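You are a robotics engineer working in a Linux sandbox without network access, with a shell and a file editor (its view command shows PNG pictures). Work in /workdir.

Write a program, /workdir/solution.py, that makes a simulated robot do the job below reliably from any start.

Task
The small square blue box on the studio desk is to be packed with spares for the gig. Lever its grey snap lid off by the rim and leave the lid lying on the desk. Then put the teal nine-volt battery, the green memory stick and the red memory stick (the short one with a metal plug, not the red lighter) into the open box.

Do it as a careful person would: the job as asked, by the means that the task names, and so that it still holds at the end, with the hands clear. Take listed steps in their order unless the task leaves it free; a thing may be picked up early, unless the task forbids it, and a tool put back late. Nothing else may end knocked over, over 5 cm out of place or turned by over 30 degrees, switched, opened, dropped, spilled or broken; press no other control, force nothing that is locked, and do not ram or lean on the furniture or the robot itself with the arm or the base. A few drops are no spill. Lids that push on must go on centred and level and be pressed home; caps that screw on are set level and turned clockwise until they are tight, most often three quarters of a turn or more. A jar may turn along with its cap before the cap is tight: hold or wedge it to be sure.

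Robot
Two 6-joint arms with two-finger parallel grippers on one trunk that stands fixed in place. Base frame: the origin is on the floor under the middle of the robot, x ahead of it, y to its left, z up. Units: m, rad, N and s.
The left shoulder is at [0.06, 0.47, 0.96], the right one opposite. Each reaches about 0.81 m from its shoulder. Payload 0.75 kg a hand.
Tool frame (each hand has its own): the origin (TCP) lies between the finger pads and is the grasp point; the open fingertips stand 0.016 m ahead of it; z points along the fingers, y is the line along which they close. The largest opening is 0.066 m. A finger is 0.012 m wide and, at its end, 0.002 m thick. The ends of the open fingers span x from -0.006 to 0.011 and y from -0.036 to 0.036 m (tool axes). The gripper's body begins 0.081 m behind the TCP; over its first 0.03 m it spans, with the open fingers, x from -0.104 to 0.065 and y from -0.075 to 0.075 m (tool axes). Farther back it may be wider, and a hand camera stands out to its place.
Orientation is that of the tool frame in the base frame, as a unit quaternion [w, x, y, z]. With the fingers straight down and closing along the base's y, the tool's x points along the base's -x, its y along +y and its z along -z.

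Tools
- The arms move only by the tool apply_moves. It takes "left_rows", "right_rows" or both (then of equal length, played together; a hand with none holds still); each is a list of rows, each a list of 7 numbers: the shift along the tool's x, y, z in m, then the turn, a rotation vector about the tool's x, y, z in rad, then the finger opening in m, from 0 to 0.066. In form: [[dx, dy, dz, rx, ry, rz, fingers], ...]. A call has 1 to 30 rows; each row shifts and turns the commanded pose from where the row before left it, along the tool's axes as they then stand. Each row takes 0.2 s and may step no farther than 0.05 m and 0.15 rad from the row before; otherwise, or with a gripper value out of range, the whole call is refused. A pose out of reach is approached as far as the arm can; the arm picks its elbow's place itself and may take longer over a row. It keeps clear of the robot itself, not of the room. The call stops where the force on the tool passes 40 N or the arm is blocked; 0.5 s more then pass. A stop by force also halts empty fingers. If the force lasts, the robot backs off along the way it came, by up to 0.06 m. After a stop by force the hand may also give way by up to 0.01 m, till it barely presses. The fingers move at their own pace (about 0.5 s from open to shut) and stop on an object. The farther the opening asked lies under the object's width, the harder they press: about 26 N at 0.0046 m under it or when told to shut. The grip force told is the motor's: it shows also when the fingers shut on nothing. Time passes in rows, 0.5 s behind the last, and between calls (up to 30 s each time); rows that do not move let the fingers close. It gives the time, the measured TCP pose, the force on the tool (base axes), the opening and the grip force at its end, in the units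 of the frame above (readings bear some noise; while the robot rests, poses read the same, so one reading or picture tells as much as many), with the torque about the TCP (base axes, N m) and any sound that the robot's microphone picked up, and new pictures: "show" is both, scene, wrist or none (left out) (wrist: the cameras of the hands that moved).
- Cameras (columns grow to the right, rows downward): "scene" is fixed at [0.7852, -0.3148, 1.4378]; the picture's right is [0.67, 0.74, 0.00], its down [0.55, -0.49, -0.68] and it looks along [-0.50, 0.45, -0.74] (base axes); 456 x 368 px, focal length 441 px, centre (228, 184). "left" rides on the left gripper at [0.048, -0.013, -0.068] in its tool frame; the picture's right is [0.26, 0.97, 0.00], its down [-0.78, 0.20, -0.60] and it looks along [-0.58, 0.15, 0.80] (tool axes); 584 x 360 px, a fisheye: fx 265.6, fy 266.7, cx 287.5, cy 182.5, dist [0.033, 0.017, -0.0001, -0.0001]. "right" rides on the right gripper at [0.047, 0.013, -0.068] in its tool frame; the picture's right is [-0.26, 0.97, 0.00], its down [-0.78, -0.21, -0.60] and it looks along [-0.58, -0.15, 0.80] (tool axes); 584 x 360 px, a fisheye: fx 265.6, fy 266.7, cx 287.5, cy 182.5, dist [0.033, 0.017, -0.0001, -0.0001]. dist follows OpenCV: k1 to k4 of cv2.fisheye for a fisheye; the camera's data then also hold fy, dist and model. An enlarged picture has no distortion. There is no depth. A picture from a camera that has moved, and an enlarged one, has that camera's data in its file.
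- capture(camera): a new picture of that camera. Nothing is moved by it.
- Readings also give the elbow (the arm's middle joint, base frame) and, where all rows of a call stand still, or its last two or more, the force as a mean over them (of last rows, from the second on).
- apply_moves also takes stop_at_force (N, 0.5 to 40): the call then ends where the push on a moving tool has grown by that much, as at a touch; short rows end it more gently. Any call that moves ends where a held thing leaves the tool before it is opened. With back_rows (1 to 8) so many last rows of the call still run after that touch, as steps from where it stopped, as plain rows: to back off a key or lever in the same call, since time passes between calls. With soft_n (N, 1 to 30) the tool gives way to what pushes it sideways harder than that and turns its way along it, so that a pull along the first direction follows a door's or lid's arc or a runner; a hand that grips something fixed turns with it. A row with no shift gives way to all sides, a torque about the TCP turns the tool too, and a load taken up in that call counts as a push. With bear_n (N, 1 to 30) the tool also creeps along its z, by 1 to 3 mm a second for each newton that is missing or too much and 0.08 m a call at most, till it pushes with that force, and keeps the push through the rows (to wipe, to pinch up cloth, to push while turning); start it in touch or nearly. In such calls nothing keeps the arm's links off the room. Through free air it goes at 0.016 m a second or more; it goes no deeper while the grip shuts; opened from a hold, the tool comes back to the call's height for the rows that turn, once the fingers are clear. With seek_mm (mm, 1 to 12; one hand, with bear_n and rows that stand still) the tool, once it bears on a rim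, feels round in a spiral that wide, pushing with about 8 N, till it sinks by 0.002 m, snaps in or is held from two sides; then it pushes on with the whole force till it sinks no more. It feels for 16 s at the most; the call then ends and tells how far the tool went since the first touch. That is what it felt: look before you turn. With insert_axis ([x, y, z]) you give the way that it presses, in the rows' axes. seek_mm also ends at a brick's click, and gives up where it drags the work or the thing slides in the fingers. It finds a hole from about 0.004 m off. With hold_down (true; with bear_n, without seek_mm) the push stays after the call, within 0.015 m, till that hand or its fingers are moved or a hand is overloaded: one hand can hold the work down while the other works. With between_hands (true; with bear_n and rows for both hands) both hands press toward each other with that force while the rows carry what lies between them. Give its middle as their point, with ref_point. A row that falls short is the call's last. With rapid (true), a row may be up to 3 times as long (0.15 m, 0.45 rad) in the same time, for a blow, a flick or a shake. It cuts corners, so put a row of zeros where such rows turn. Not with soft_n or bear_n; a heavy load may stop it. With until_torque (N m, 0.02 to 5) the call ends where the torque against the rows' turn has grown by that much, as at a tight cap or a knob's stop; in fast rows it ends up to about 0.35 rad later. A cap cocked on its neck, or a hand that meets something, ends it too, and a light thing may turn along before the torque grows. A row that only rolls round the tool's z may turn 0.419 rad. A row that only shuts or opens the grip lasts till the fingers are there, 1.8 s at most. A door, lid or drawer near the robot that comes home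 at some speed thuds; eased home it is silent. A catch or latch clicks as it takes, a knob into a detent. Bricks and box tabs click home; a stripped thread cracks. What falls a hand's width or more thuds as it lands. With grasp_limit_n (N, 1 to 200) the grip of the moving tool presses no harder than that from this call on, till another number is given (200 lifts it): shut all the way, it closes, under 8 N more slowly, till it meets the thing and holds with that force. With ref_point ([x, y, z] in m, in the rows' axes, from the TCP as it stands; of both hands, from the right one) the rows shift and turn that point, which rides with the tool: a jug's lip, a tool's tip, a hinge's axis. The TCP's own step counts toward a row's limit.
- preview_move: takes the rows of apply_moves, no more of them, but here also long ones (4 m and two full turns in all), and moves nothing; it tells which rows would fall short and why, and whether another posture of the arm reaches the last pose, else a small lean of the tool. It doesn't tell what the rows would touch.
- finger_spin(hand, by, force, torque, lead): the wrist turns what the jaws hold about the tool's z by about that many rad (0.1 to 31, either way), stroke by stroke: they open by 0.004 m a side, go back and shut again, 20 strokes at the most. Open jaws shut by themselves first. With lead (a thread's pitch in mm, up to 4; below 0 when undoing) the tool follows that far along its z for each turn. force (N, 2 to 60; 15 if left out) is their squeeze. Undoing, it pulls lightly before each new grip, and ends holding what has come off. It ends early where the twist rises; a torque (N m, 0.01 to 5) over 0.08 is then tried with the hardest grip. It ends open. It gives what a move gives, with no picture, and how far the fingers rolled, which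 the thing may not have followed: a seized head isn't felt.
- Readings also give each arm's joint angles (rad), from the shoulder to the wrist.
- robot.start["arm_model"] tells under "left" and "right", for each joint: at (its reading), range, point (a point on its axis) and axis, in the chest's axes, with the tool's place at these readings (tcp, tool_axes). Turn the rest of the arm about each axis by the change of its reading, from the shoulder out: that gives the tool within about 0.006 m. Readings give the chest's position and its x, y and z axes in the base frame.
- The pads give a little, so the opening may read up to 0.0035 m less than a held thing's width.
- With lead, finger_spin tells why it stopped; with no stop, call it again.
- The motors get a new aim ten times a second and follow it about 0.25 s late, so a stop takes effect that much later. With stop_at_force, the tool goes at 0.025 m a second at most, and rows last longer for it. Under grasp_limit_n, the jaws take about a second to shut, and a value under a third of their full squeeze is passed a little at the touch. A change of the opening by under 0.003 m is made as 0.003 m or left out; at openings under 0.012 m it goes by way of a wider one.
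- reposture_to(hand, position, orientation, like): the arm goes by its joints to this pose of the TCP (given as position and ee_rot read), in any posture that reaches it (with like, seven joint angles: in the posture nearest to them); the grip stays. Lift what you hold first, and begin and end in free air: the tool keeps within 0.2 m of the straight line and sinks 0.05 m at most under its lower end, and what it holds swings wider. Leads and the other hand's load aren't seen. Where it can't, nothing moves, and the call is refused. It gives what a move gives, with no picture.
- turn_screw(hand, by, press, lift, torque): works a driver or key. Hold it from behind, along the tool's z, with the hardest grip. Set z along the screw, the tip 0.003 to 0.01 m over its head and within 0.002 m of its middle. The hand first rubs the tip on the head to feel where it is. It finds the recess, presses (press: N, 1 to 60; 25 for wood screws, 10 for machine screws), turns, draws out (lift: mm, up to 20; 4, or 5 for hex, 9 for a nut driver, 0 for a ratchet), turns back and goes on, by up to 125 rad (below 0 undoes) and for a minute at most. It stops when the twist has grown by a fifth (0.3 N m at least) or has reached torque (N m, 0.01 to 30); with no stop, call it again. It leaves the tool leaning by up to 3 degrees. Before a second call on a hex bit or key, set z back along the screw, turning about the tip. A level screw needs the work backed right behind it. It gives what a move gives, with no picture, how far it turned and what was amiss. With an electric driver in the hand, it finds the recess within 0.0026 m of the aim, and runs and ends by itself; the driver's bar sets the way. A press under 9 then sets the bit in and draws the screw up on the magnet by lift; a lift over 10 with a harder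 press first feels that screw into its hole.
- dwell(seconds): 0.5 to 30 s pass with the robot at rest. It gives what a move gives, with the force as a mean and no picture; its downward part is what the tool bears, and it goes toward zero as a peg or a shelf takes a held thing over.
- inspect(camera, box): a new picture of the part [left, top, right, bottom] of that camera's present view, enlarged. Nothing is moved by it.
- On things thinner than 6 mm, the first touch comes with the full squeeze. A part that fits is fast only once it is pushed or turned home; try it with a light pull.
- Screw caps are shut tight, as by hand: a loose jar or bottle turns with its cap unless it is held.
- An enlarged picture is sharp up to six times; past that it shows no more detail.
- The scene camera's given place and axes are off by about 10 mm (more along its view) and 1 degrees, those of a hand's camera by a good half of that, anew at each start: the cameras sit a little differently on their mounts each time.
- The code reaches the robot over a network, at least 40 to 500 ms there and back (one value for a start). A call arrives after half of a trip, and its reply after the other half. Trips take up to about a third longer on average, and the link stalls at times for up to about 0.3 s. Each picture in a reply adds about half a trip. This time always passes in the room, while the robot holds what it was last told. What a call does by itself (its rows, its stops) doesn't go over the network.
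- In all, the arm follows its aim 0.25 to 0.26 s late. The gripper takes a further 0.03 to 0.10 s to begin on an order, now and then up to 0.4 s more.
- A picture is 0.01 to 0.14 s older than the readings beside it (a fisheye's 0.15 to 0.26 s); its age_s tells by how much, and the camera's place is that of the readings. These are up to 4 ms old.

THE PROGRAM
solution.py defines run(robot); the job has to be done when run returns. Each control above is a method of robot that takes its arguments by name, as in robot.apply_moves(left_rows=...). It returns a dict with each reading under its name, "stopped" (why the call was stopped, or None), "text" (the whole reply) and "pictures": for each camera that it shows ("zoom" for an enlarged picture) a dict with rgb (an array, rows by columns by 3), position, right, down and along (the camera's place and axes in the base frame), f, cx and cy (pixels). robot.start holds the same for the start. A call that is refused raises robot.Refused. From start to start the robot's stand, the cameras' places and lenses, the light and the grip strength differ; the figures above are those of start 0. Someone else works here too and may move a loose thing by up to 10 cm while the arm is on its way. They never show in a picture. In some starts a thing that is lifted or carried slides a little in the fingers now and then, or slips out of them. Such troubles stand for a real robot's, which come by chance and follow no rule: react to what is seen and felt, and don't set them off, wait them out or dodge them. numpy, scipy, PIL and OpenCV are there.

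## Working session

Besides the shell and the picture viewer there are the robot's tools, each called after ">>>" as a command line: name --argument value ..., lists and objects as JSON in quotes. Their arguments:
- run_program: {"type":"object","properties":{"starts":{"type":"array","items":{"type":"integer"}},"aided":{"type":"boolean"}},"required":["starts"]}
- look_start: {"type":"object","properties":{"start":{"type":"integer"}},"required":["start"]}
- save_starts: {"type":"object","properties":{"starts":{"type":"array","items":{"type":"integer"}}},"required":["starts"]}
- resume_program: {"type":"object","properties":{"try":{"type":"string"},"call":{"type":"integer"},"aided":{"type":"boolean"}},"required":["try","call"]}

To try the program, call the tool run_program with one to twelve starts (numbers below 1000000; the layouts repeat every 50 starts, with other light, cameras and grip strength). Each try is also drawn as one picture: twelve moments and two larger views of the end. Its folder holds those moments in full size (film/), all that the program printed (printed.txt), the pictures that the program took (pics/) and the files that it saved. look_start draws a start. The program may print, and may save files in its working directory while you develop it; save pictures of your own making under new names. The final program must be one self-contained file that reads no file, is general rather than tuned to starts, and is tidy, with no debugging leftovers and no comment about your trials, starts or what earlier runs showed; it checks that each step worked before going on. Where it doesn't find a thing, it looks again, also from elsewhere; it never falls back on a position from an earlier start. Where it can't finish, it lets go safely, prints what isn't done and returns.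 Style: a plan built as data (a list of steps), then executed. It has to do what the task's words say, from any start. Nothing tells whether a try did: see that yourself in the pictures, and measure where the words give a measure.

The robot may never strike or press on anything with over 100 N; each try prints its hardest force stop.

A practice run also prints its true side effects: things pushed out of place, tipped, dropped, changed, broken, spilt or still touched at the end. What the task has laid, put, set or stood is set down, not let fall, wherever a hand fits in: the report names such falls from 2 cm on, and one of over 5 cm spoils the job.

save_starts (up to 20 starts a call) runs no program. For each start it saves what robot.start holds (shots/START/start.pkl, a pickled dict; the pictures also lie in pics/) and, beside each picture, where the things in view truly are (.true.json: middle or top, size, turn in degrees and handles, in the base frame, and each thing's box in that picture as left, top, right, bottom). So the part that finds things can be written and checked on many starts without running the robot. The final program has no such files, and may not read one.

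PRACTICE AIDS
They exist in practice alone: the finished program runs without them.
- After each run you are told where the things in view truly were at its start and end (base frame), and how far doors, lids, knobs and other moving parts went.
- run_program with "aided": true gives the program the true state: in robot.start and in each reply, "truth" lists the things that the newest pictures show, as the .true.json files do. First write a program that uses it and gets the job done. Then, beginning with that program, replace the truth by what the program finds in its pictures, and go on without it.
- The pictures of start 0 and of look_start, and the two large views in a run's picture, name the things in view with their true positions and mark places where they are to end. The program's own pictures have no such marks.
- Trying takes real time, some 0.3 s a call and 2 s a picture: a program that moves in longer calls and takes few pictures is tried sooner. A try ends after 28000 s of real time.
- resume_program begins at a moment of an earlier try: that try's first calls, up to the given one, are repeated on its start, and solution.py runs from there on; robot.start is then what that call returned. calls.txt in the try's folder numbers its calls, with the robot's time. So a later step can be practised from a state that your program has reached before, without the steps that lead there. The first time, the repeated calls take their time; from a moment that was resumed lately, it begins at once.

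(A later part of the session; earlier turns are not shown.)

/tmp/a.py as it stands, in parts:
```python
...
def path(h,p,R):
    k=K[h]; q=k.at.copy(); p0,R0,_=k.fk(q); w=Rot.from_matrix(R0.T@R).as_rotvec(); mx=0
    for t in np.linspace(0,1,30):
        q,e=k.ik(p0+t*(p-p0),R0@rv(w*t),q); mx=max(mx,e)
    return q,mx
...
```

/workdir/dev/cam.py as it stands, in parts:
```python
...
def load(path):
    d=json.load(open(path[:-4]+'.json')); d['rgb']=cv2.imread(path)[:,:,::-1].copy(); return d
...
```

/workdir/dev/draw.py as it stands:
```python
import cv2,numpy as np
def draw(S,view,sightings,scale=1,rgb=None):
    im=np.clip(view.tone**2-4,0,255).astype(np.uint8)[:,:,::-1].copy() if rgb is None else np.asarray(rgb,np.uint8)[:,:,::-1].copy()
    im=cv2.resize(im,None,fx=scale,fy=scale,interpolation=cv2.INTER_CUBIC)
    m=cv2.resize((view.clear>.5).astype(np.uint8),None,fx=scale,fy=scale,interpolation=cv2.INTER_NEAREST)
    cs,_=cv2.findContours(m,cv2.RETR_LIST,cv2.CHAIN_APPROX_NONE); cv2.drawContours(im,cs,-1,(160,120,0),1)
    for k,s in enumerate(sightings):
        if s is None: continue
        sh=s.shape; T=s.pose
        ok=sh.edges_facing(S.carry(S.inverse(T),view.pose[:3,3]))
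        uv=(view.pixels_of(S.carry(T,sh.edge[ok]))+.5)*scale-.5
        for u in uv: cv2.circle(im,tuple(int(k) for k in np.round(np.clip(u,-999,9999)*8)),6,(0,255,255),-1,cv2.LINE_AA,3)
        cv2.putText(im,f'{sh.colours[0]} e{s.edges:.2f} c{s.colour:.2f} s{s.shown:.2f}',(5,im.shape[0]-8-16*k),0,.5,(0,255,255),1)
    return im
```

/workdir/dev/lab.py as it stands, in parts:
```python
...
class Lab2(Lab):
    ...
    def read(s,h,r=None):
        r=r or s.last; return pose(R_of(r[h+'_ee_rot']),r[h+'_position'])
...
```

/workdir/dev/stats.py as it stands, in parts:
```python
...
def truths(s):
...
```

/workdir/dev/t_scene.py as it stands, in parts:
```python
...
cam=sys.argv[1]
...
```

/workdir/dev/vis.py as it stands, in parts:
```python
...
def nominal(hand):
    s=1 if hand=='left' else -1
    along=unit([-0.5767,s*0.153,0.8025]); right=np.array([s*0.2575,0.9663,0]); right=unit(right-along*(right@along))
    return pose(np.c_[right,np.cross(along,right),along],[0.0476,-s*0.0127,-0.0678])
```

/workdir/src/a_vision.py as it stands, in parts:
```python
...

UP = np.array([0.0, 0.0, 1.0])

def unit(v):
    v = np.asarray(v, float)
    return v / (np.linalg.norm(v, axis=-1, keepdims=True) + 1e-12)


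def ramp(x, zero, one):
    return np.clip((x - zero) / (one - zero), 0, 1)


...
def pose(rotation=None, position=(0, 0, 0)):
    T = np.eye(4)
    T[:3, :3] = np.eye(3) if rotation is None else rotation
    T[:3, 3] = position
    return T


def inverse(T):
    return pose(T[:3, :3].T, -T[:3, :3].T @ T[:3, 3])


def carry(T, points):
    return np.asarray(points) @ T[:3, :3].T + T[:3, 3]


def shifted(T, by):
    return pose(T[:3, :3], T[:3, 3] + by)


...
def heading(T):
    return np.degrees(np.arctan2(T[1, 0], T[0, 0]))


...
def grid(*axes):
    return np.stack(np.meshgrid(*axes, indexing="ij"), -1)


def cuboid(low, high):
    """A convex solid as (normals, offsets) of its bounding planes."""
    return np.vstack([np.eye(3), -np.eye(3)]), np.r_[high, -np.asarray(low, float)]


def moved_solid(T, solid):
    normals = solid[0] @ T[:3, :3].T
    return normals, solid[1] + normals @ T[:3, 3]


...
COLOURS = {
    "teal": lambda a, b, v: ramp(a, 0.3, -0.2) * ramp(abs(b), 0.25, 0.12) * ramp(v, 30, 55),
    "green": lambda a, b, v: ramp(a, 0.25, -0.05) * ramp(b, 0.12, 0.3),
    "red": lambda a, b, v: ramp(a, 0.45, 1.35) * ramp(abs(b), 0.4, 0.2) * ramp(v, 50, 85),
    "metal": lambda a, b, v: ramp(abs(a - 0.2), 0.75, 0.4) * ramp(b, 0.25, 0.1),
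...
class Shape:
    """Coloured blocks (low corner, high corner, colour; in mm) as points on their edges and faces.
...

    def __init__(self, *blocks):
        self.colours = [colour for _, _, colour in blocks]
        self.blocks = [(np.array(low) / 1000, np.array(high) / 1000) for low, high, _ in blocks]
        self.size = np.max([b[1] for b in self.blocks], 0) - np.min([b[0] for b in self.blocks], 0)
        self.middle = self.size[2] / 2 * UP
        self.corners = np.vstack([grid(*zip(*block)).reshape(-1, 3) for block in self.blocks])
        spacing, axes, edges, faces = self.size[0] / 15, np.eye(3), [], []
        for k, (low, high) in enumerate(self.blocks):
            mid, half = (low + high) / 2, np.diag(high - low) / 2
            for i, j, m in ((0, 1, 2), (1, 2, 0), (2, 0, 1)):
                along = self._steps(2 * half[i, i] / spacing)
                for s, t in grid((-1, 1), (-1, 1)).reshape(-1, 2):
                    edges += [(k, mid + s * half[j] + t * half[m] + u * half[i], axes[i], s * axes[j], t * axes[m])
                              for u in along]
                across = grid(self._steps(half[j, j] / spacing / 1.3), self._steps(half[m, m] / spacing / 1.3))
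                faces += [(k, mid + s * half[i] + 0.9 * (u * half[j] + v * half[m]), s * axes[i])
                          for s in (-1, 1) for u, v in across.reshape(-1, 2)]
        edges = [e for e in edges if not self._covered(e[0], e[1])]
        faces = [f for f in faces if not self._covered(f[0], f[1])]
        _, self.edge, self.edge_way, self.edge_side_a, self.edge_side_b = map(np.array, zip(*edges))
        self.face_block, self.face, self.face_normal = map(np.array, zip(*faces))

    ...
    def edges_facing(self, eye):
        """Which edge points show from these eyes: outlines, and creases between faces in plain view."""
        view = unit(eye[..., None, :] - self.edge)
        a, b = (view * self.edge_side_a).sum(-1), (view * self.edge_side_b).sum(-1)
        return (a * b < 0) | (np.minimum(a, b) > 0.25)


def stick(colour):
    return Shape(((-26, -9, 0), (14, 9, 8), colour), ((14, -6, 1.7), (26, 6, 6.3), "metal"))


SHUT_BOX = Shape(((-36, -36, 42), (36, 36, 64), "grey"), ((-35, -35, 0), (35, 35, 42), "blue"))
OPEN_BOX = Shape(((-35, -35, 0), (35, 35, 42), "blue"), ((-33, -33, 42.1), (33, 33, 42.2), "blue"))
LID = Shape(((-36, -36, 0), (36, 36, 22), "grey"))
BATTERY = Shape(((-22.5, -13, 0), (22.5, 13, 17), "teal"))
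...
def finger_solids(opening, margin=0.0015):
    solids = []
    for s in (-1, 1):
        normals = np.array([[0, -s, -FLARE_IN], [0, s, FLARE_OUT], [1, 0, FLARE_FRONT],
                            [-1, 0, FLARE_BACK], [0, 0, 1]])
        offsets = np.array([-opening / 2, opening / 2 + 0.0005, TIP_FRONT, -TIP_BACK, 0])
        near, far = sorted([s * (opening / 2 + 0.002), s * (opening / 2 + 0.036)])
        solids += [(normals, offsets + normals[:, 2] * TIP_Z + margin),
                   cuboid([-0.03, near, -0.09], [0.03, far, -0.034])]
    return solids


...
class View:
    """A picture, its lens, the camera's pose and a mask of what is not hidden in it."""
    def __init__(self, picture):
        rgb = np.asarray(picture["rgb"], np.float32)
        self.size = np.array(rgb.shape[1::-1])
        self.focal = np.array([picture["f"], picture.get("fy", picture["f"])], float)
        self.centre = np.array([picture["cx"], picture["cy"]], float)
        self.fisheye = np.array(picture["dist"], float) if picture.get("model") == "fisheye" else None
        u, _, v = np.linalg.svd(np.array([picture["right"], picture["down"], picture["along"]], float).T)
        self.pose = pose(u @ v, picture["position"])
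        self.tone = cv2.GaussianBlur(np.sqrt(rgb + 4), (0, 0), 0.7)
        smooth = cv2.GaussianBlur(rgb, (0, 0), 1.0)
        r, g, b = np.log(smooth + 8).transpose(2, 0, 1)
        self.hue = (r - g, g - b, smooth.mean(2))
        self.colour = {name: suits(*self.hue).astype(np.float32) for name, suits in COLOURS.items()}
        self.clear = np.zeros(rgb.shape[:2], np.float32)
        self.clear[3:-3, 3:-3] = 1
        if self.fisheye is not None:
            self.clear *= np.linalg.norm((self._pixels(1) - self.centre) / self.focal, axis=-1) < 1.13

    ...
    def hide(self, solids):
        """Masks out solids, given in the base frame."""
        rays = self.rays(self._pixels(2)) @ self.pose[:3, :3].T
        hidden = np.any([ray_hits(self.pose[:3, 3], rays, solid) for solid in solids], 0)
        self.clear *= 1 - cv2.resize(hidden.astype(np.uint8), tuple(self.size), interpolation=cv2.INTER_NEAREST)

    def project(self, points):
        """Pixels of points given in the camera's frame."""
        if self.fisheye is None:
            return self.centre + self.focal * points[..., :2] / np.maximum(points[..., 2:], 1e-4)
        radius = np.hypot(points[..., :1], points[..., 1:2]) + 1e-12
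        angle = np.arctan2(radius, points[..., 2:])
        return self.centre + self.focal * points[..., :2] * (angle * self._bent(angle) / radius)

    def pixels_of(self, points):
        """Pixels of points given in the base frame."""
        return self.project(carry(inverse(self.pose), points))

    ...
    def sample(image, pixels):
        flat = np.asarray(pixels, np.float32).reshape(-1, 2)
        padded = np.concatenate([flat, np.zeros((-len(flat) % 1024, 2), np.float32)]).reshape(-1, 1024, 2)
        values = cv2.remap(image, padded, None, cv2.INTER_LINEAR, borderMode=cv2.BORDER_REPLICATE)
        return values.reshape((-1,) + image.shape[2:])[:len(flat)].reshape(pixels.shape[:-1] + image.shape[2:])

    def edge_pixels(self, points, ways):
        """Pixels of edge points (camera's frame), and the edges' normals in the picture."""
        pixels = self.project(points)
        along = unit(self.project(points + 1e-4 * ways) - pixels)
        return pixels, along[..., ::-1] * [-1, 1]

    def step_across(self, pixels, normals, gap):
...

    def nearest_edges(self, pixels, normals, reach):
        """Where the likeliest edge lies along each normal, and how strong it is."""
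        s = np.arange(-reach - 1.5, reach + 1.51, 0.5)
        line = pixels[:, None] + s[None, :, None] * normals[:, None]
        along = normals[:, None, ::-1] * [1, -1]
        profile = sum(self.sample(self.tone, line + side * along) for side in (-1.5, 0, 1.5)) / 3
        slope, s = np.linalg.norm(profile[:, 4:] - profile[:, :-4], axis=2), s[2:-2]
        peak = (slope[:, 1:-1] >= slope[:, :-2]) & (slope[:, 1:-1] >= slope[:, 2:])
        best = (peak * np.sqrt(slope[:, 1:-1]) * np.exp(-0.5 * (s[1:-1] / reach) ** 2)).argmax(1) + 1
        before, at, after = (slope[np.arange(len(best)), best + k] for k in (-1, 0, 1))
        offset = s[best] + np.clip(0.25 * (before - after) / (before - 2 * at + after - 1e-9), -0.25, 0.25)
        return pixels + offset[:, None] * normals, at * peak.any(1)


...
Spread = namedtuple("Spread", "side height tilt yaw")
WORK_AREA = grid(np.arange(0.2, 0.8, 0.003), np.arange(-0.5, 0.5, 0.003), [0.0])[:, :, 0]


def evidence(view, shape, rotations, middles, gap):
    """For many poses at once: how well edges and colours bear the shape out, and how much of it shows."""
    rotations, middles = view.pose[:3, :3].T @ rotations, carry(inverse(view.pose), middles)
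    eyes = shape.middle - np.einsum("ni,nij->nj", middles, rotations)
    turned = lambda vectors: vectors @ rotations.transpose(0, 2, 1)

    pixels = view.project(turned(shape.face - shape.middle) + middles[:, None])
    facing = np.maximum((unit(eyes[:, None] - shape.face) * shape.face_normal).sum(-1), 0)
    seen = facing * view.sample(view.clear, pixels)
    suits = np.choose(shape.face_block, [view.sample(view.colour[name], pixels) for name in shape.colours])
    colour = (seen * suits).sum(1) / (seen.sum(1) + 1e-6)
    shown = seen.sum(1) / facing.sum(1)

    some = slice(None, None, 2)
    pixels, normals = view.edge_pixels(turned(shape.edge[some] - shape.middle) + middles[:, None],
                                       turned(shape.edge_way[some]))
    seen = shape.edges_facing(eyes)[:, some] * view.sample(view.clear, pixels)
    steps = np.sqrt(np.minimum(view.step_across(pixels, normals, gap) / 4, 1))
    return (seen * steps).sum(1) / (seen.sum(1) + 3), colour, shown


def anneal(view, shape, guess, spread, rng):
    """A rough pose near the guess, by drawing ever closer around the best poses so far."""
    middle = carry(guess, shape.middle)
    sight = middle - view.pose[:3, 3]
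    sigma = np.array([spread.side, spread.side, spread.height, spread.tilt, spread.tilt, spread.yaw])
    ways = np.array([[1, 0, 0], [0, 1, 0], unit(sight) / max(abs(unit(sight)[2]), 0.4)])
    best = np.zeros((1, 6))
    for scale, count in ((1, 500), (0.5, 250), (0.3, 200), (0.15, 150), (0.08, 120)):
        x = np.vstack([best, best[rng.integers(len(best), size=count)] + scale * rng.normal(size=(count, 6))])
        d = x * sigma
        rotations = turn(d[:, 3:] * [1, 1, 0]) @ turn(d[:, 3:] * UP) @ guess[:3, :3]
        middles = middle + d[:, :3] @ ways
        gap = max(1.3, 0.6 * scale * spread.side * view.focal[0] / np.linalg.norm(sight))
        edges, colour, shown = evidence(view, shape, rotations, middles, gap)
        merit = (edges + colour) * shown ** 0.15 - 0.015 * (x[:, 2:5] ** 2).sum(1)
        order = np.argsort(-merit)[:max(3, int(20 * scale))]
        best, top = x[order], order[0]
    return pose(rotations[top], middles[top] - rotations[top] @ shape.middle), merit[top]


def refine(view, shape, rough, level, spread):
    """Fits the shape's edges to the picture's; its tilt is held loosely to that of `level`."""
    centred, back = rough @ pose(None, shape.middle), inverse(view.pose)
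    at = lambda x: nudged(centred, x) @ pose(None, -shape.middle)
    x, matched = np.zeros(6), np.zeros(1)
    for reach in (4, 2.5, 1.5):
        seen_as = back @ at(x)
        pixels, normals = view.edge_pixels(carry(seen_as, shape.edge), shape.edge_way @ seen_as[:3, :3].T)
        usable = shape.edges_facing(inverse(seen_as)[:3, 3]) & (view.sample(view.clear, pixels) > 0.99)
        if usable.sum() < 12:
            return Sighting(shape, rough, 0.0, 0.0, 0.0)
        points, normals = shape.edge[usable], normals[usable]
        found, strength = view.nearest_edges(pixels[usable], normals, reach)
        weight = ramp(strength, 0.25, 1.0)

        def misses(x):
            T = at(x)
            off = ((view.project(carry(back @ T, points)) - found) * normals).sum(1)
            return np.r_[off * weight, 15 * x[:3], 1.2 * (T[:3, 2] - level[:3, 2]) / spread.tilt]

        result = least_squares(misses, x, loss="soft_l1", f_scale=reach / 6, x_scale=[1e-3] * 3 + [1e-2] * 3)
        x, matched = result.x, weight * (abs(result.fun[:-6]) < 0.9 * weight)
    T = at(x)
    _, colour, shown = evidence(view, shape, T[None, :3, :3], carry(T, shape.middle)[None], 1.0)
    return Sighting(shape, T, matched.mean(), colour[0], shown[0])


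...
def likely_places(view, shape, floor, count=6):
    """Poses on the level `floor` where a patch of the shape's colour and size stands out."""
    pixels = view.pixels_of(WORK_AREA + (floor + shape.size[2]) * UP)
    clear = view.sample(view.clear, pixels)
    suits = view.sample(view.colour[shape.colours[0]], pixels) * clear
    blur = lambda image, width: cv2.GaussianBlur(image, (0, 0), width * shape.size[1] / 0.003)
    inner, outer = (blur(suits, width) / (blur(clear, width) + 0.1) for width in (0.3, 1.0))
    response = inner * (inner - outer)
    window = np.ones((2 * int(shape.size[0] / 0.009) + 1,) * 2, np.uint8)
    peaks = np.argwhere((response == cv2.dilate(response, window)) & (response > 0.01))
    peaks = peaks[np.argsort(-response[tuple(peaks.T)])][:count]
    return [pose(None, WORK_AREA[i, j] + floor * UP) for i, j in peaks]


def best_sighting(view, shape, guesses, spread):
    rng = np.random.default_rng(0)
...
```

View /workdir/viz/t.png

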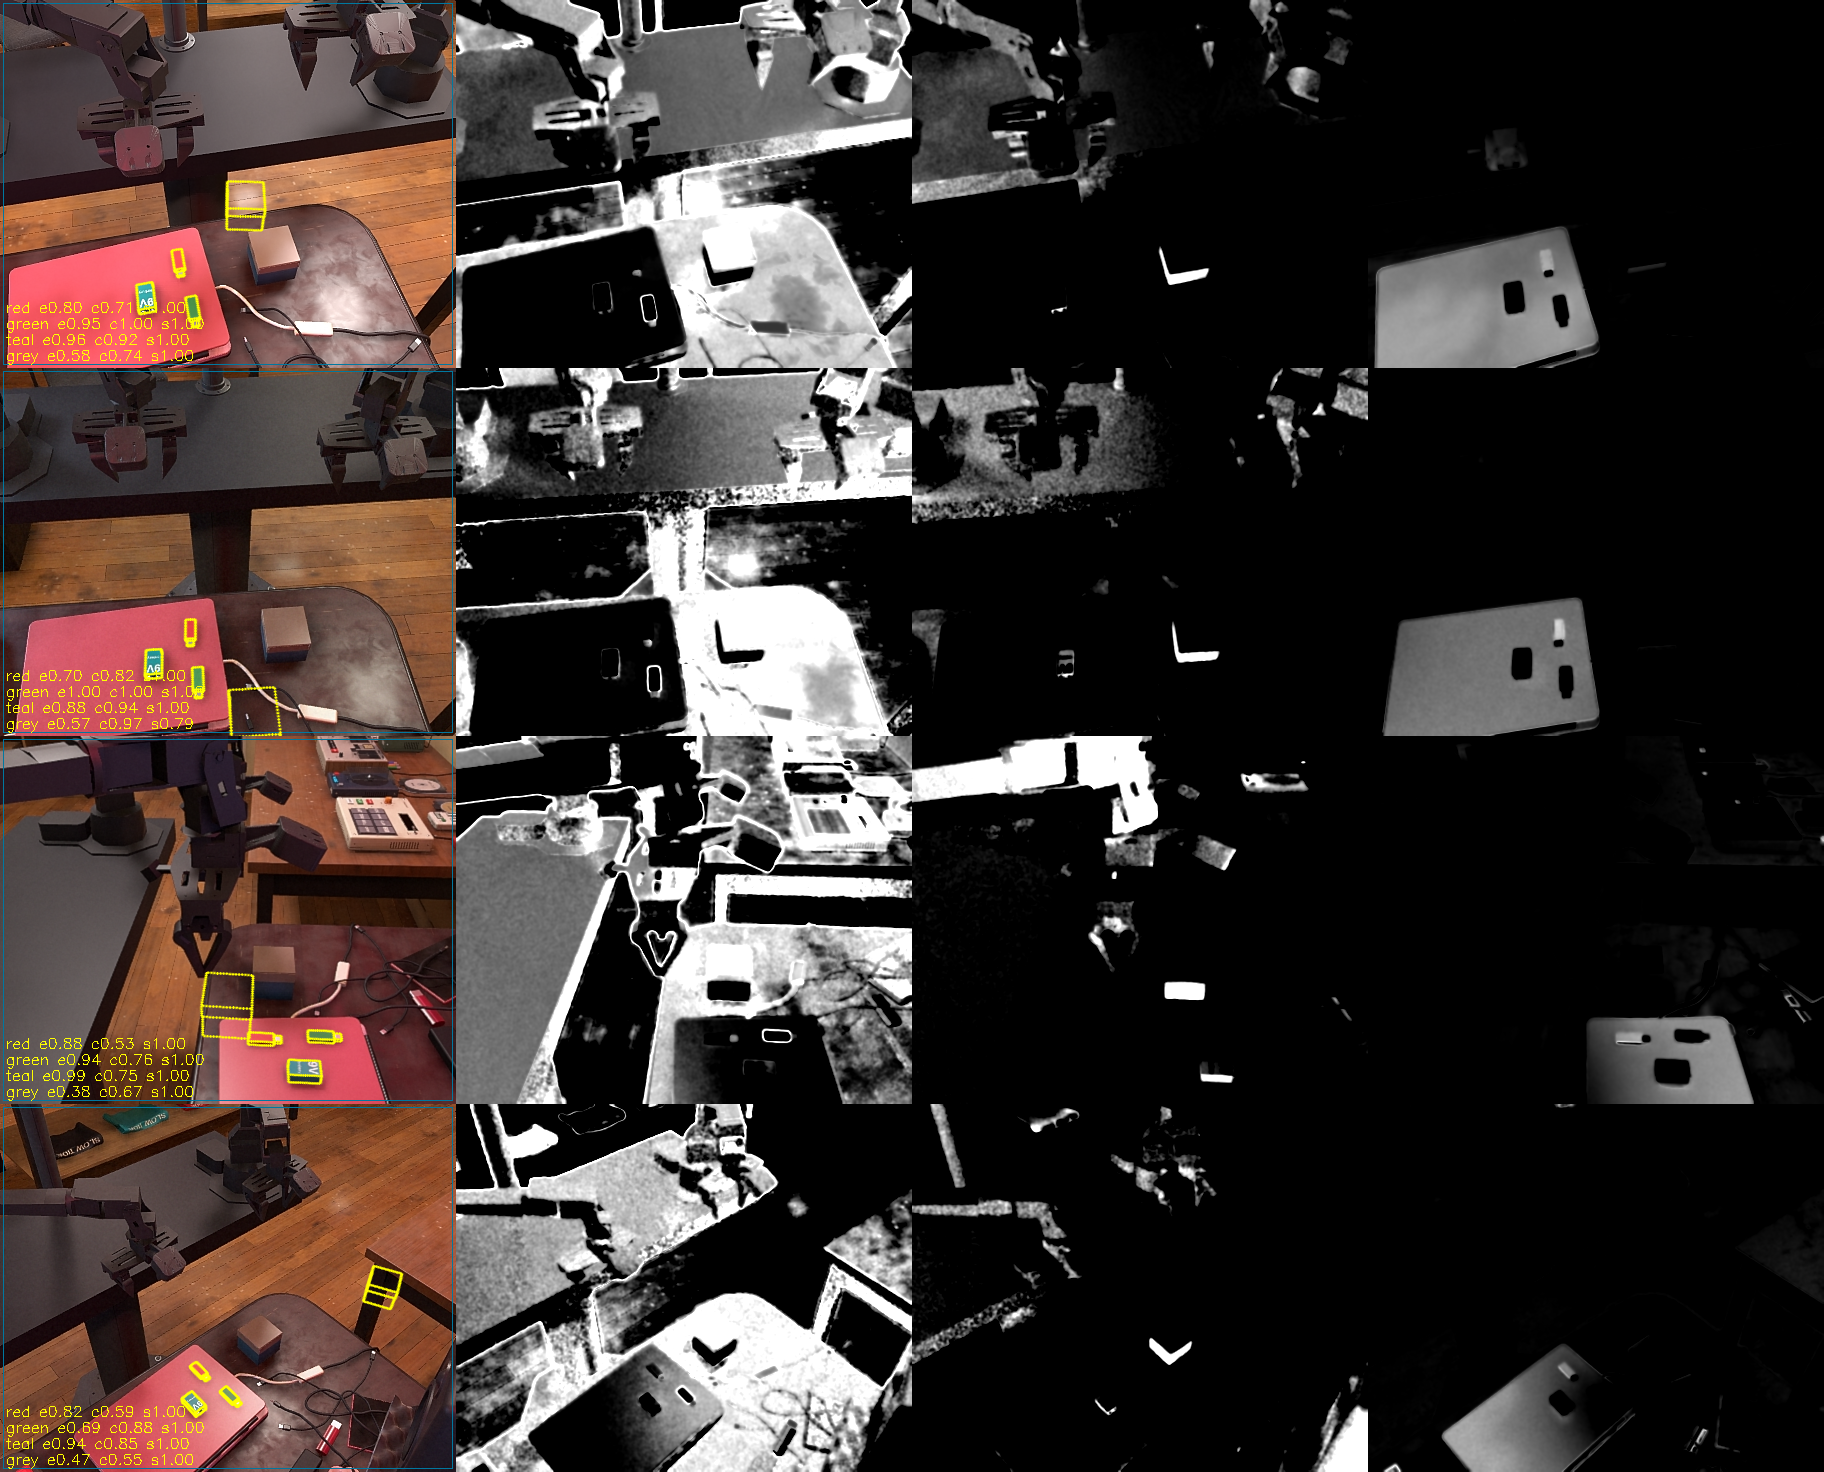

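```bash
cd /workdir; python3 - <<'E'
s=open('src/a_vision.py').read()
a=s.index('def evidence('); b=s.index('def anneal(')
s=s[:a]+'''class Poses:
    """Many poses of one shape (rotations, and places of its middle), weighed against one view at once."""

    def __init__(self, view, shape, rotations, middles):
        self.view, self.shape = view, shape
        self.rotations, self.middles = view.pose[:3, :3].T @ rotations, carry(inverse(view.pose), middles)
        self.eyes = shape.middle - (self.middles[:, None] @ self.rotations)[:, 0]

    def _turned(self, vectors):
        return vectors @ self.rotations.transpose(0, 2, 1)

    def _placed(self, points):
        return self._turned(points - self.shape.middle) + self.middles[:, None]

    def colour(self):
        """How well the faces' colours suit, and the share of the shape that is in sight."""
        view, shape = self.view, self.shape
        pixels = view.project(self._placed(shape.face))
        facing = np.maximum((unit(self.eyes[:, None] - shape.face) * shape.face_normal).sum(-1), 0)
        seen, colour = facing * view.sample(view.clear, pixels), 1.0
        for k, name in enumerate(shape.colours):
            own = shape.face_block == k
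            suits = (seen[:, own] * view.sample(view.colour[name], pixels[:, own])).sum(1)
            colour = colour * ((suits + 0.1) / (seen[:, own].sum(1) + 0.2)) ** (0.3 if k else 1)
        return colour, seen.sum(1) / facing.sum(1)

    def edges(self, gap):
        """How much the picture changes across the shape's edges."""
        view, shape, some = self.view, self.shape, slice(None, None, 2)
        pixels, normals = view.edge_pixels(self._placed(shape.edge[some]), self._turned(shape.edge_way[some]))
        seen = shape.edges_facing(self.eyes)[:, some] * view.sample(view.clear, pixels)
        steps = np.sqrt(np.minimum(view.step_across(pixels, normals, gap) / 4, 1))
        return (seen * steps).sum(1) / (seen.sum(1) + 3)


'''+s[b:]
s=s.replace('''        edges, colour, shown = evidence(view, shape, rotations, middles, gap)
        merit = (edges + colour) * shown''','''        poses = Poses(view, shape, rotations, middles)
        colour, shown = poses.colour()
        merit = (poses.edges(gap) + 0.6 * colour) * shown''')
s=s.replace("_, colour, shown = evidence(view, shape, T[None, :3, :3], carry(T, shape.middle)[None], 1.0)","colour, shown = Poses(view, shape, T[None, :3, :3], carry(T, shape.middle)[None]).colour()")
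a=s.index('    pixels = view.pixels_of(WORK_AREA'); b=s.index('    peaks = np.argwhere')
s=s[:a]+'''    places = WORK_AREA + floor * UP
    colour, shown = Poses(view, shape, np.eye(3)[None], places.reshape(-1, 3) + shape.middle).colour()
    suits = (colour * ramp(shown, 0.1, 0.5)).reshape(places.shape[:2])
    response = suits * (suits - cv2.GaussianBlur(suits, (0, 0), shape.size[0] / 2 / CELL))
    window = np.ones((2 * int(shape.size[0] / 3 / CELL) + 1,) * 2, np.uint8)
'''+s[b:]
s=s.replace("return [pose(None, WORK_AREA[i, j] + floor * UP) for i, j in peaks]","return [pose(None, places[i, j]) for i, j in peaks]")
s=s.replace("WORK_AREA = grid(np.arange(0.2, 0.8, 0.003), np.arange(-0.5, 0.5, 0.003), [0.0])[:, :, 0]","CELL = 0.007\nWORK_AREA = grid(np.arange(0.2, 0.75, CELL), np.arange(-0.45, 0.45, CELL), [0.0])[:, :, 0]")
s=s.replace('''SHUT_BOX = Shape(((-36, -36, 42), (36, 36, 64), "grey"), ((-35, -35, 0), (35, 35, 42), "blue"))''','''SHUT_BOX = Shape(((-35, -35, 0), (35, 35, 42), "blue"), ((-36, -36, 42), (36, 36, 64), "grey"))''')
s=s.replace('''((-33, -33, 42.1), (33, 33, 42.2), "blue"))''','''((-33, -33, 42), (33, 33, 42.1), "blue"))''')
open('src/a_vision.py','w').write(s)
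E
export OMP_NUM_THREADS=1 OPENBLAS_NUM_THREADS=1; python3 dev/t_scene.py scene 0 20 > /tmp/a.txt & python3 dev/t_scene.py scene 20 40 > /tmp/b.txt; wait; cat /tmp/a.txt /tmp/b.txt | cut -c1-45 | paste - - - 
cat > dev/t_close.py <<'E'
import sys,pickle,time,numpy as np,cv2
sys.path[:0]=['/workdir/src','/workdir/dev']
import a_vision as S, cam, vis
from draw import draw
np.set_printoptions(precision=1,suppress=True,linewidth=200)
ims=[]
for n,w,shapes in((39,.052,'bg'),(41,.052,'b'),(51,.044,'g'),(53,.044,'g'),(63,.044,'rgob'),(64,.044,'rgo'),(65,.044,'r'),(57,0,'o'),(74,.024,'or')):
    d=cam.load(f'runs/022_start5/pics/{n:03d}_right.png'); v=S.View(d)
    H=v.pose@S.inverse(vis.nominal('right')); v.pose=H@S.shifted(vis.nominal('right'),[-0.0039,-0.003,-0.0075])
    v.hide([S.moved_solid(H,x) for x in S.finger_solids(w)]); out=[]
    for c in shapes:
        sh,fl,sp={'o':(S.OPEN_BOX,.75,S.Spread(.012,.02,.05,.6)),'b':(S.BATTERY,.78,S.Spread(.006,.02,.05,1.2)),'g':(S.GREEN_STICK,.78,S.Spread(.005,.02,.05,2.5)),'r':(S.RED_STICK,.78,S.Spread(.005,.02,.05,2.5))}[c]
        t=time.time(); r=S.best_sighting(v,sh,S.likely_places(v,sh,fl),sp); out.append(r)
        if r: print(n,c,r.pose[:3,3]*1e3,'yaw',round(S.heading(r.pose),1),'tilt',np.degrees(r.pose[:2,2]),f'e{r.edges:.2f} c{r.colour:.2f} s{r.shown:.2f} camz {v.pose[2,3]*1e3:.0f} {time.time()-t:.1f}s')
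    ims.append(draw(S,v,out,1,d['rgb']))
cv2.imwrite('viz/t.png',np.vstack([np.hstack(ims[i:i+3]) for i in(0,3,6)]))
E
python3 dev/t_close.py
```

```text
 0 1.3s  |     -7   11  -2 y   0 e 92 c 84 | 	 1 1.0s  |     13  -24  -3 y   5 e 69 c 90 | 	 2 1.1s  |    -11    1   3 y  -1 e 92 c 89 | 
 3 1.1s  |     -2   -7  14 y  -0 e 95 c 96 | 	 4 1.0s  |     21    8  18 y  -1 e 92 c 83 | 	 5 1.2s  |     -6  -12 -18 y   0 e 98 c 97 | 
 6 1.1s  |    -10   22 -10 y  -0 e 97 c 93 | 	 7 1.0s  |     11   21  14 y  -0 e 96 c 93 | 	 8 1.1s  | XX 301   71 -28 y   7 e 56 c 40 | 
 9 1.1s  |    -24  -24 -11 y   1 e 90 c 85 | 	10 1.2s  |      3   14 -29 y   1 e 98 c 96 | 	11 1.2s  |     16    8  -2 y   0 e 96 c 92 | 
12 1.1s  |     15    3  12 y  -0 e 88 c 76 | 	13 1.1s  |     12   16   8 y  -0 e 98 c 92 | 	14 0.9s  |    -18   -1   1 y  -0 e 99 c 92 | 
15 1.0s  |    -10   -9   8 y  -1 e 97 c 97 | 	16 1.1s  |     18   -2   6 y   1 e 98 c 90 | 	17 1.0s  |      1   -8  -4 y   0 e 96 c 88 | 
18 1.0s  |    -18   -3 -10 y   3 e 82 c 91 | 	19 1.1s  |     -4   13 -21 y  -1 e 94 c 88 | 	20 1.1s  |     -9   11  -5 y  -1 e 96 c 73 | 
21 1.0s  |      8    3   6 y   0 e 88 c 87 | 	22 1.1s  |     12    6   3 y   1 e 89 c 96 | 	23 1.1s  |     27   22   7 y   1 e 89 c 88 | 
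24 1.1s  |     25   23  -5 y   1 e 88 c 95 | 	25 1.2s  |      4  -20 -22 y   1 e 96 c 94 | 	26 1.1s  |      2   11  -5 y   1 e 94 c 87 | 
27 1.1s  |     -9    8   6 y  -1 e100 c 84 | 	28 1.1s  |      5   11 -10 y   1 e 97 c 97 | 	29 1.1s  |     11    2   8 y   0 e 88 c 95 | 
30 0.9s  |    -13  -19   1 y   0 e 98 c 73 | 	31 1.1s  |      9    1 -19 y   1 e 91 c 91 | 	32 1.2s  |     -7   -3  -4 y  -1 e 98 c 96 | 
33 1.3s  |     -1    5  10 y  -0 e 89 c 89 | 	34 1.2s  |     -4  -31   7 y   1 e 96 c 96 | 	35 1.0s  |     -1    5 -11 y   2 e 82 c 90 | 
36 1.0s  |    -11    4  -0 y   1 e 93 c 93 | 	37 1.1s  |     -9   -8   8 y   2 e 92 c 81 | 	38 1.1s  |    -23   -4 -13 y   0 e 86 c 94 | 
39 1.0s  |      1    4   1 y   0 e 93 c 80 | 		
39 b [ 476.7 -135.7  781.5] yaw -3.1 tilt [-0.2 -1. ] e1.00 c0.91 s1.00 camz 984 0.2s
39 g [519.7 -63.1 772.5] yaw -3.5 tilt [-0.3 -5.6] e0.84 c0.75 s0.89 camz 984 0.1s
41 b [ 478.7 -140.7  778.8] yaw -3.6 tilt [ 2.5 -0.7] e1.00 c0.84 s1.00 camz 878 0.2s
51 g [514.6 -68.3 773.1] yaw -3.7 tilt [ 0.4 -0.2] e0.90 c0.92 s1.00 camz 966 0.1s
53 g [ 482.1 -114.3  773.2] yaw -11.9 tilt [-0.3 -7.5] e0.88 c0.91 s0.77 camz 864 0.1s
63 r [428.  -82.  766.9] yaw -3.6 tilt [-3.5 -3.3] e0.84 c0.93 s1.00 camz 945 0.2s
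63 g [ 483.9 -118.2  766.2] yaw -12.6 tilt [-0.4 -4.1] e0.87 c0.92 s1.00 camz 945 0.1s
63 o [442.5  72.1 742.1] yaw -1.2 tilt [4.4 2.5] e0.41 c0.82 s0.61 camz 945 0.5s
63 b [442.7  53.8 768.7] yaw -2.1 tilt [-2.9 -0.3] e0.70 c0.74 s0.45 camz 945 0.3s
64 r [427.5 -80.5 773.2] yaw -4.6 tilt [-2.   0.9] e0.76 c0.93 s1.00 camz 905 0.2s
64 g [ 488.6 -118.7  766.2] yaw -12.2 tilt [-1.8 -1.7] e0.80 c0.93 s1.00 camz 905 0.1s
64 o [433.2  71.1 740.8] yaw -90.1 tilt [ 0.1 -0. ] e0.67 c0.90 s0.44 camz 905 0.2s
65 r [427.6 -81.2 778. ] yaw -3.8 tilt [ 0.4 -0.2] e0.73 c0.76 s1.00 camz 862 0.2s
57 o [443.9  73.  745.3] yaw -0.3 tilt [ 1.3 -1.1] e0.74 c0.84 s0.84 camz 912 0.4s
74 o [434.8  69.2 751.5] yaw 1.4 tilt [ 2.8 -1.1] e0.64 c0.85 s0.88 camz 911 0.5s
74 r [426.3  59.1 767.5] yaw -120.4 tilt [-0.7 -0.2] e0.75 c0.73 s0.82 camz 911 0.2s
```

View /workdir/viz/t.png

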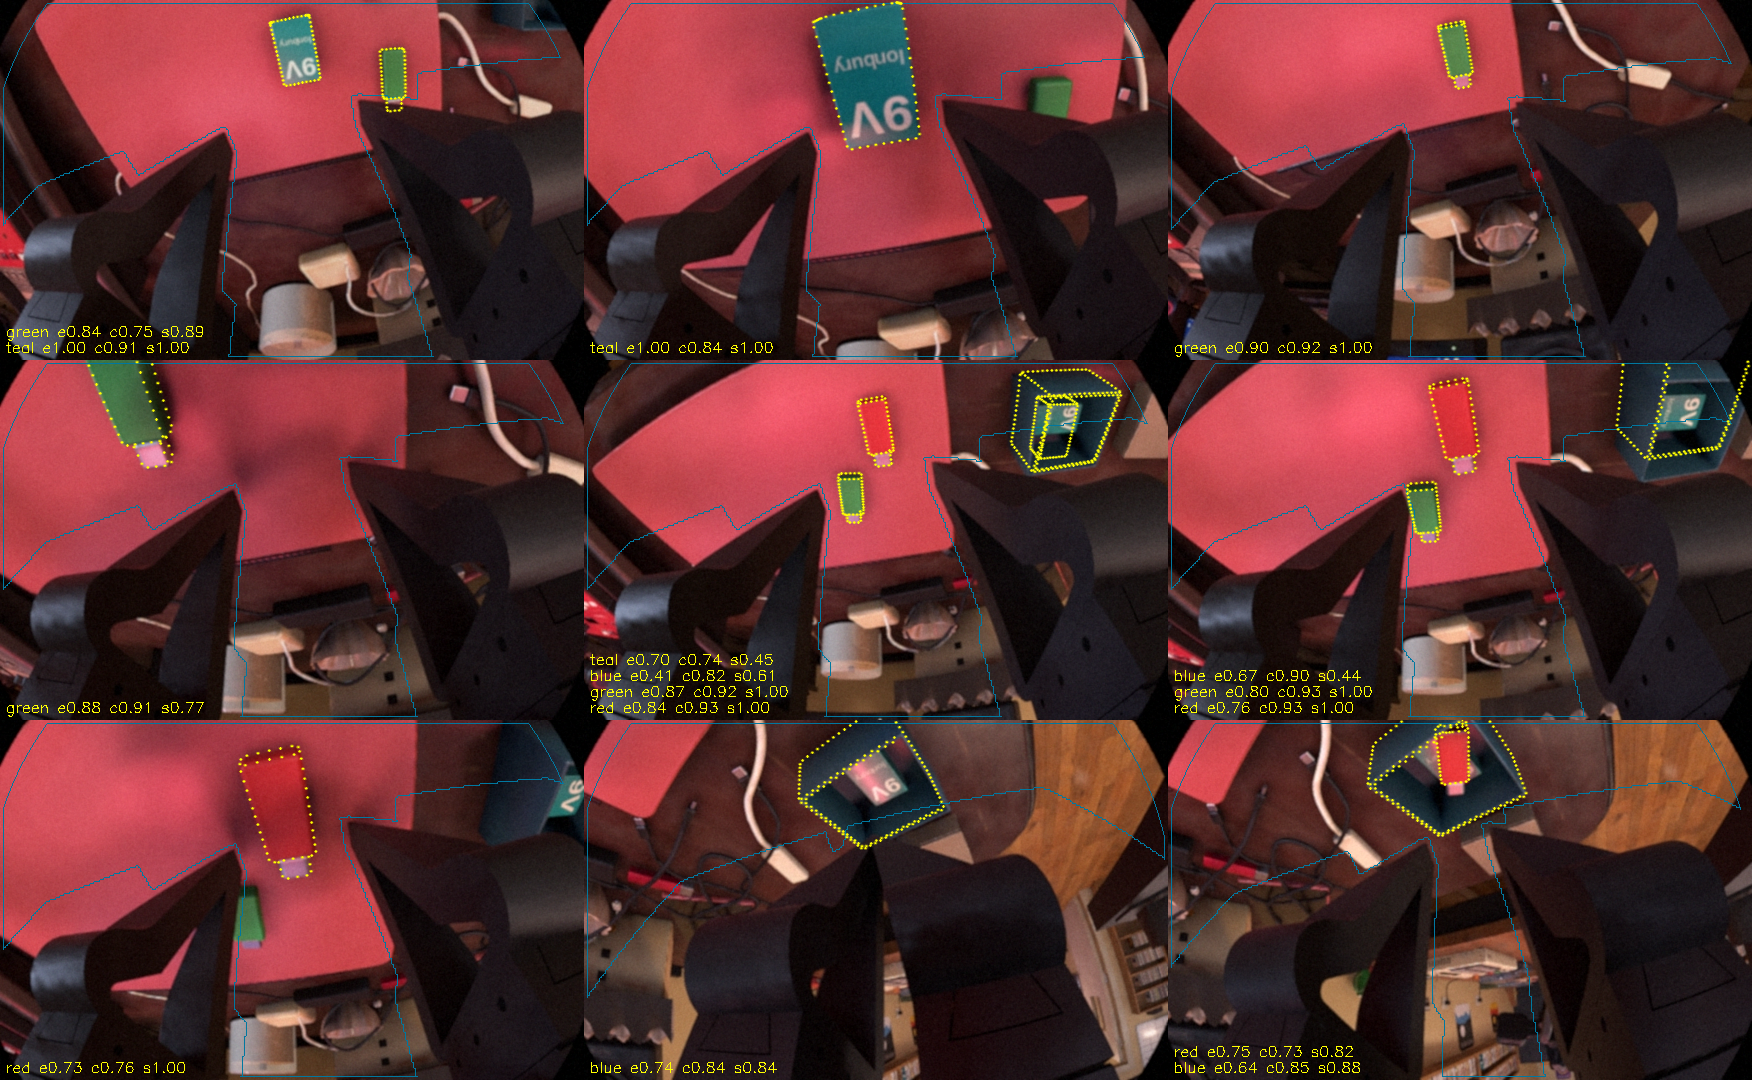

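```bash
cd /workdir; cat > /tmp/z.py <<'E'
import sys,pickle,time,numpy as np,cv2
sys.path[:0]=['/workdir/src','/workdir/dev']
import a_vision as S, cam, vis
from draw import draw
ims=[]
for n,w,c,bx in((65,.044,'r',(220,15,340,175)),(67,.017,'r',(220,15,340,175)),(53,.044,'g',(75,0,195,160))):
    d=cam.load(f'runs/022_start5/pics/{n:03d}_right.png'); v=S.View(d)
    H=v.pose@S.inverse(vis.nominal('right')); v.pose=H@S.shifted(vis.nominal('right'),[-0.0039,-0.003,-0.0075])
    v.hide([S.moved_solid(H,x) for x in S.finger_solids(w)[::2]])
    sh=S.RED_STICK if c=='r' else S.GREEN_STICK
    r=S.best_sighting(v,sh,S.likely_places(v,sh,.78),S.Spread(.005,.02,.05,2.5))
    print(n,S.carry(S.inverse(H),r.pose[:3,3]),r[2:])
    ims.append(draw(S,v,[r],5,d['rgb'])[bx[1]*5:bx[3]*5,bx[0]*5:bx[2]*5])
cv2.imwrite('viz/t.png',np.hstack(ims))
E
python3 /tmp/z.py; grep -n "w=0.01" runs/022_start5/printed.txt | cut -c1-200 | head
```

```text
65 [0.01385067 0.00065439 0.01944108] (np.float32(0.72740495), np.float64(0.7592290622937459), np.float64(1.0))
67 [-0.01646854 -0.1604493   0.00663161] (np.float32(0.53333336), np.float64(0.44015183485831033), np.float64(0.7464278849478119))
53 [ 0.0520928  -0.0418635   0.01632387] (np.float32(0.88067186), np.float64(0.9104676157328916), np.float64(0.7747454794479028))
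83:    r p=[ 0.4392 -0.0806  0.8011] lag=[-0.1  1.7  5.7] rot=[ 0.5 -0.2  0.1] F=[-3.8, -1.2, 4.9] w=0.017 ff=29.0
86:    r p=[ 0.4353 -0.0858  0.8466] lag=[ -4.   -3.5 -18.8] rot=[-1.5  1.4 -0.1] F=[-0.6, -1.2, -9.2] w=0.017 ff=28.9
89:    r p=[0.4247 0.0217 0.8957] lag=[-2.  -0.3  3.8] rot=[-0.  -0.3 -0. ] F=[-15.2, -15.6, -0.1] w=0.017 ff=29.3
93:    r p=[0.4339 0.0395 0.8571] lag=[-0.1 -2.1  3.7] rot=[-0.4 -0.2  0. ] F=[-13.2, -16.8, 3.2] w=0.017 ff=29.4
97:    r p=[0.4421 0.0669 0.8111] lag=[ 3.7 -0.7 10.8] rot=[ 0.3 -0.6 -0.2] F=[-14.8, -19.2, 8.7] w=0.017 ff=29.2
```

View /workdir/viz/t.png

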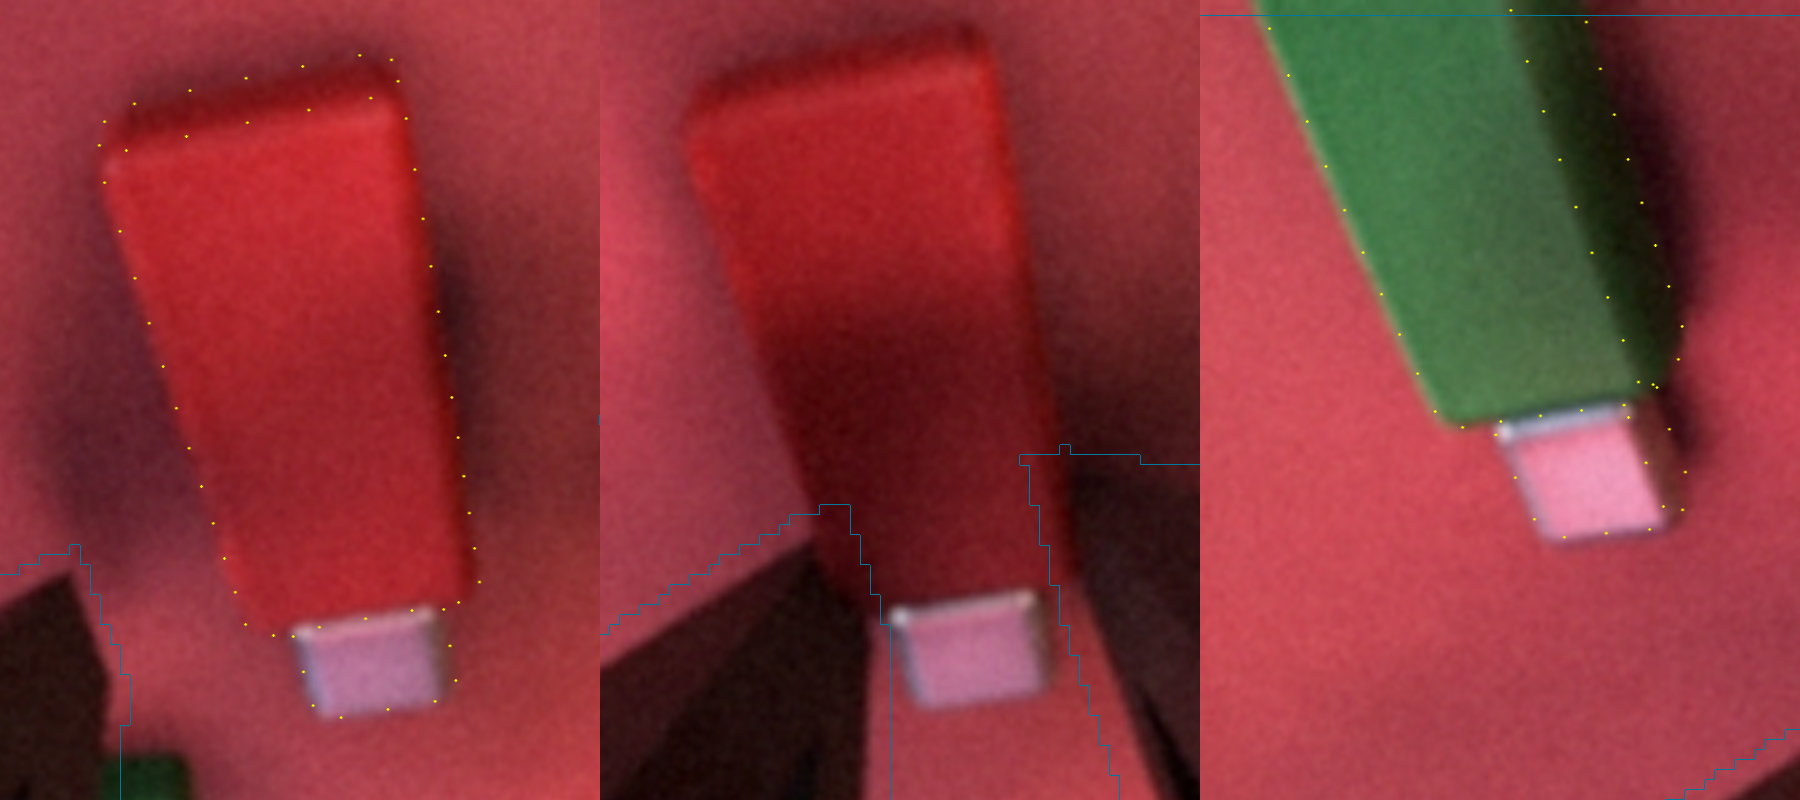

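```bash
cd /workdir; python3 - <<'E'
s=open('src/a_vision.py').read()
s=s.replace('ramp(abs(b), 0.4, 0.2) * ramp(v, 50, 85)','ramp(abs(b), 0.45, 0.25) * ramp(v, 15, 30)')
s=s.replace('ramp(abs(b), 0.25, 0.12) * ramp(v, 30, 55)','ramp(abs(b), 0.25, 0.12) * ramp(v, 20, 45)')
s=s.replace('''    def __init__(self, *blocks):
''','''    def __init__(self, *blocks, rounding=0.0):
        self.rounding = rounding / 1000
''')
s=s.replace('''        return (a * b < 0) | (np.minimum(a, b) > 0.25)
''','''        return (a * b < 0) | (np.minimum(a, b) > 0.25)

    def rounded_edges(self, eye):
        """Where the edge points appear from this eye, as the edges are not sharp."""
        diagonal = self.edge_side_a + self.edge_side_b
        tangent = unit(np.cross(self.edge_way, eye - self.edge))
        outward = (tangent * diagonal).sum(1, keepdims=True)
        return self.edge + self.rounding * (np.where(abs(outward) > 1, tangent * np.sign(outward), unit(diagonal))
                                            - diagonal)
''')
s=s.replace('((14, -6, 1.7), (26, 6, 6.3), "metal"))','((14, -6, 1.7), (26, 6, 6.3), "metal"), rounding=1.5)')
s=s.replace('''        pixels, normals = view.edge_pixels(carry(seen_as, shape.edge), shape.edge_way @ seen_as[:3, :3].T)
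        usable = shape.edges_facing(inverse(seen_as)[:3, 3]) & (view.sample(view.clear, pixels) > 0.99)''','''        eye = inverse(seen_as)[:3, 3]
        points = shape.rounded_edges(eye)
        pixels, normals = view.edge_pixels(carry(seen_as, points), shape.edge_way @ seen_as[:3, :3].T)
        usable = shape.edges_facing(eye) & (view.sample(view.clear, pixels) > 0.99)''')
s=s.replace("points, normals = shape.edge[usable], normals[usable]","points, normals = points[usable], normals[usable]")
s=s.replace("cuboid([-0.03, near, -0.09], [0.03, far, -0.034])","cuboid([-0.03, near, -0.09], [0.022, far, -0.034])")
s=s.replace("self.tone = cv2.GaussianBlur(np.sqrt(rgb + 4), (0, 0), 0.7)","self.tone = cv2.GaussianBlur(np.sqrt(rgb + 4), (0, 0), 0.7)\n        self.light = cv2.GaussianBlur((rgb + 4) ** GAMMA, (0, 0), 0.7)")
s=s.replace('''        profile = sum(self.sample(self.tone, line + side * along) for side in (-1.5, 0, 1.5)) / 3
''','''        profile = sum(self.sample(self.light, line + side * along) for side in (-1.5, 0, 1.5)) / 3
        profile /= 2 * GAMMA * profile.mean(1, keepdims=True) ** (1 - 0.5 / GAMMA)
''')
s=s.replace("UP = np.array","GAMMA=1.0\nUP = np.array",1)
open('src/a_vision.py','w').write(s)
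E
cat > dev/t_bias.py <<'E'
import sys,pickle,time,numpy as np,cv2
sys.path[:0]=['/workdir/src','/workdir/dev']
import a_vision as S
from stats import truths
np.set_printoptions(precision=1,suppress=True,linewidth=200)
for G in (0.5,1.0,1.5,2.2):
  S.GAMMA=G; E=[];Q=[]
  for s in range(0,40,2):
    st=pickle.load(open(f'shots/{s}/start.pkl','rb')); tr=truths(s); v=S.View(st['pictures']['scene']); e=[];q=[]
    for n,sh in(('box',S.SHUT_BOX),('battery',S.BATTERY),('green',S.GREEN_STICK),('red',S.RED_STICK)):
        r=S.best_sighting(v,sh,[S.pose(None,tr[n])],S.Spread(.012,.02,.02,.05))
        e.append((r.pose[2,3]-tr[n][2])*1e3); q.append(r.edges)
    E.append(e);Q.append(q)
  E=np.array(E); print(G,np.median(E,0),np.median(abs(E-np.median(E,0)),0),np.median(Q,0)*100)
E
python3 dev/t_bias.py
```

```text
0.5 [ -2.2 -27.  -28.3 -21.8] [ 5.7 15.6  9.1 16.1] [94.  93.3 92.4 88.4]
1.0 [ -2.7 -25.4 -26.  -22.1] [ 5.4 16.9  9.7 16.1] [92.7 92.2 93.3 87.2]
1.5 [ -3.  -21.7 -20.4 -21.2] [ 5.3 14.4  9.  16.8] [92.4 86.1 93.  86.2]
2.2 [ -3.1 -20.5 -16.1 -20.4] [ 6.1 17.   9.4 15.8] [92.5 84.3 89.9 82.7]
```

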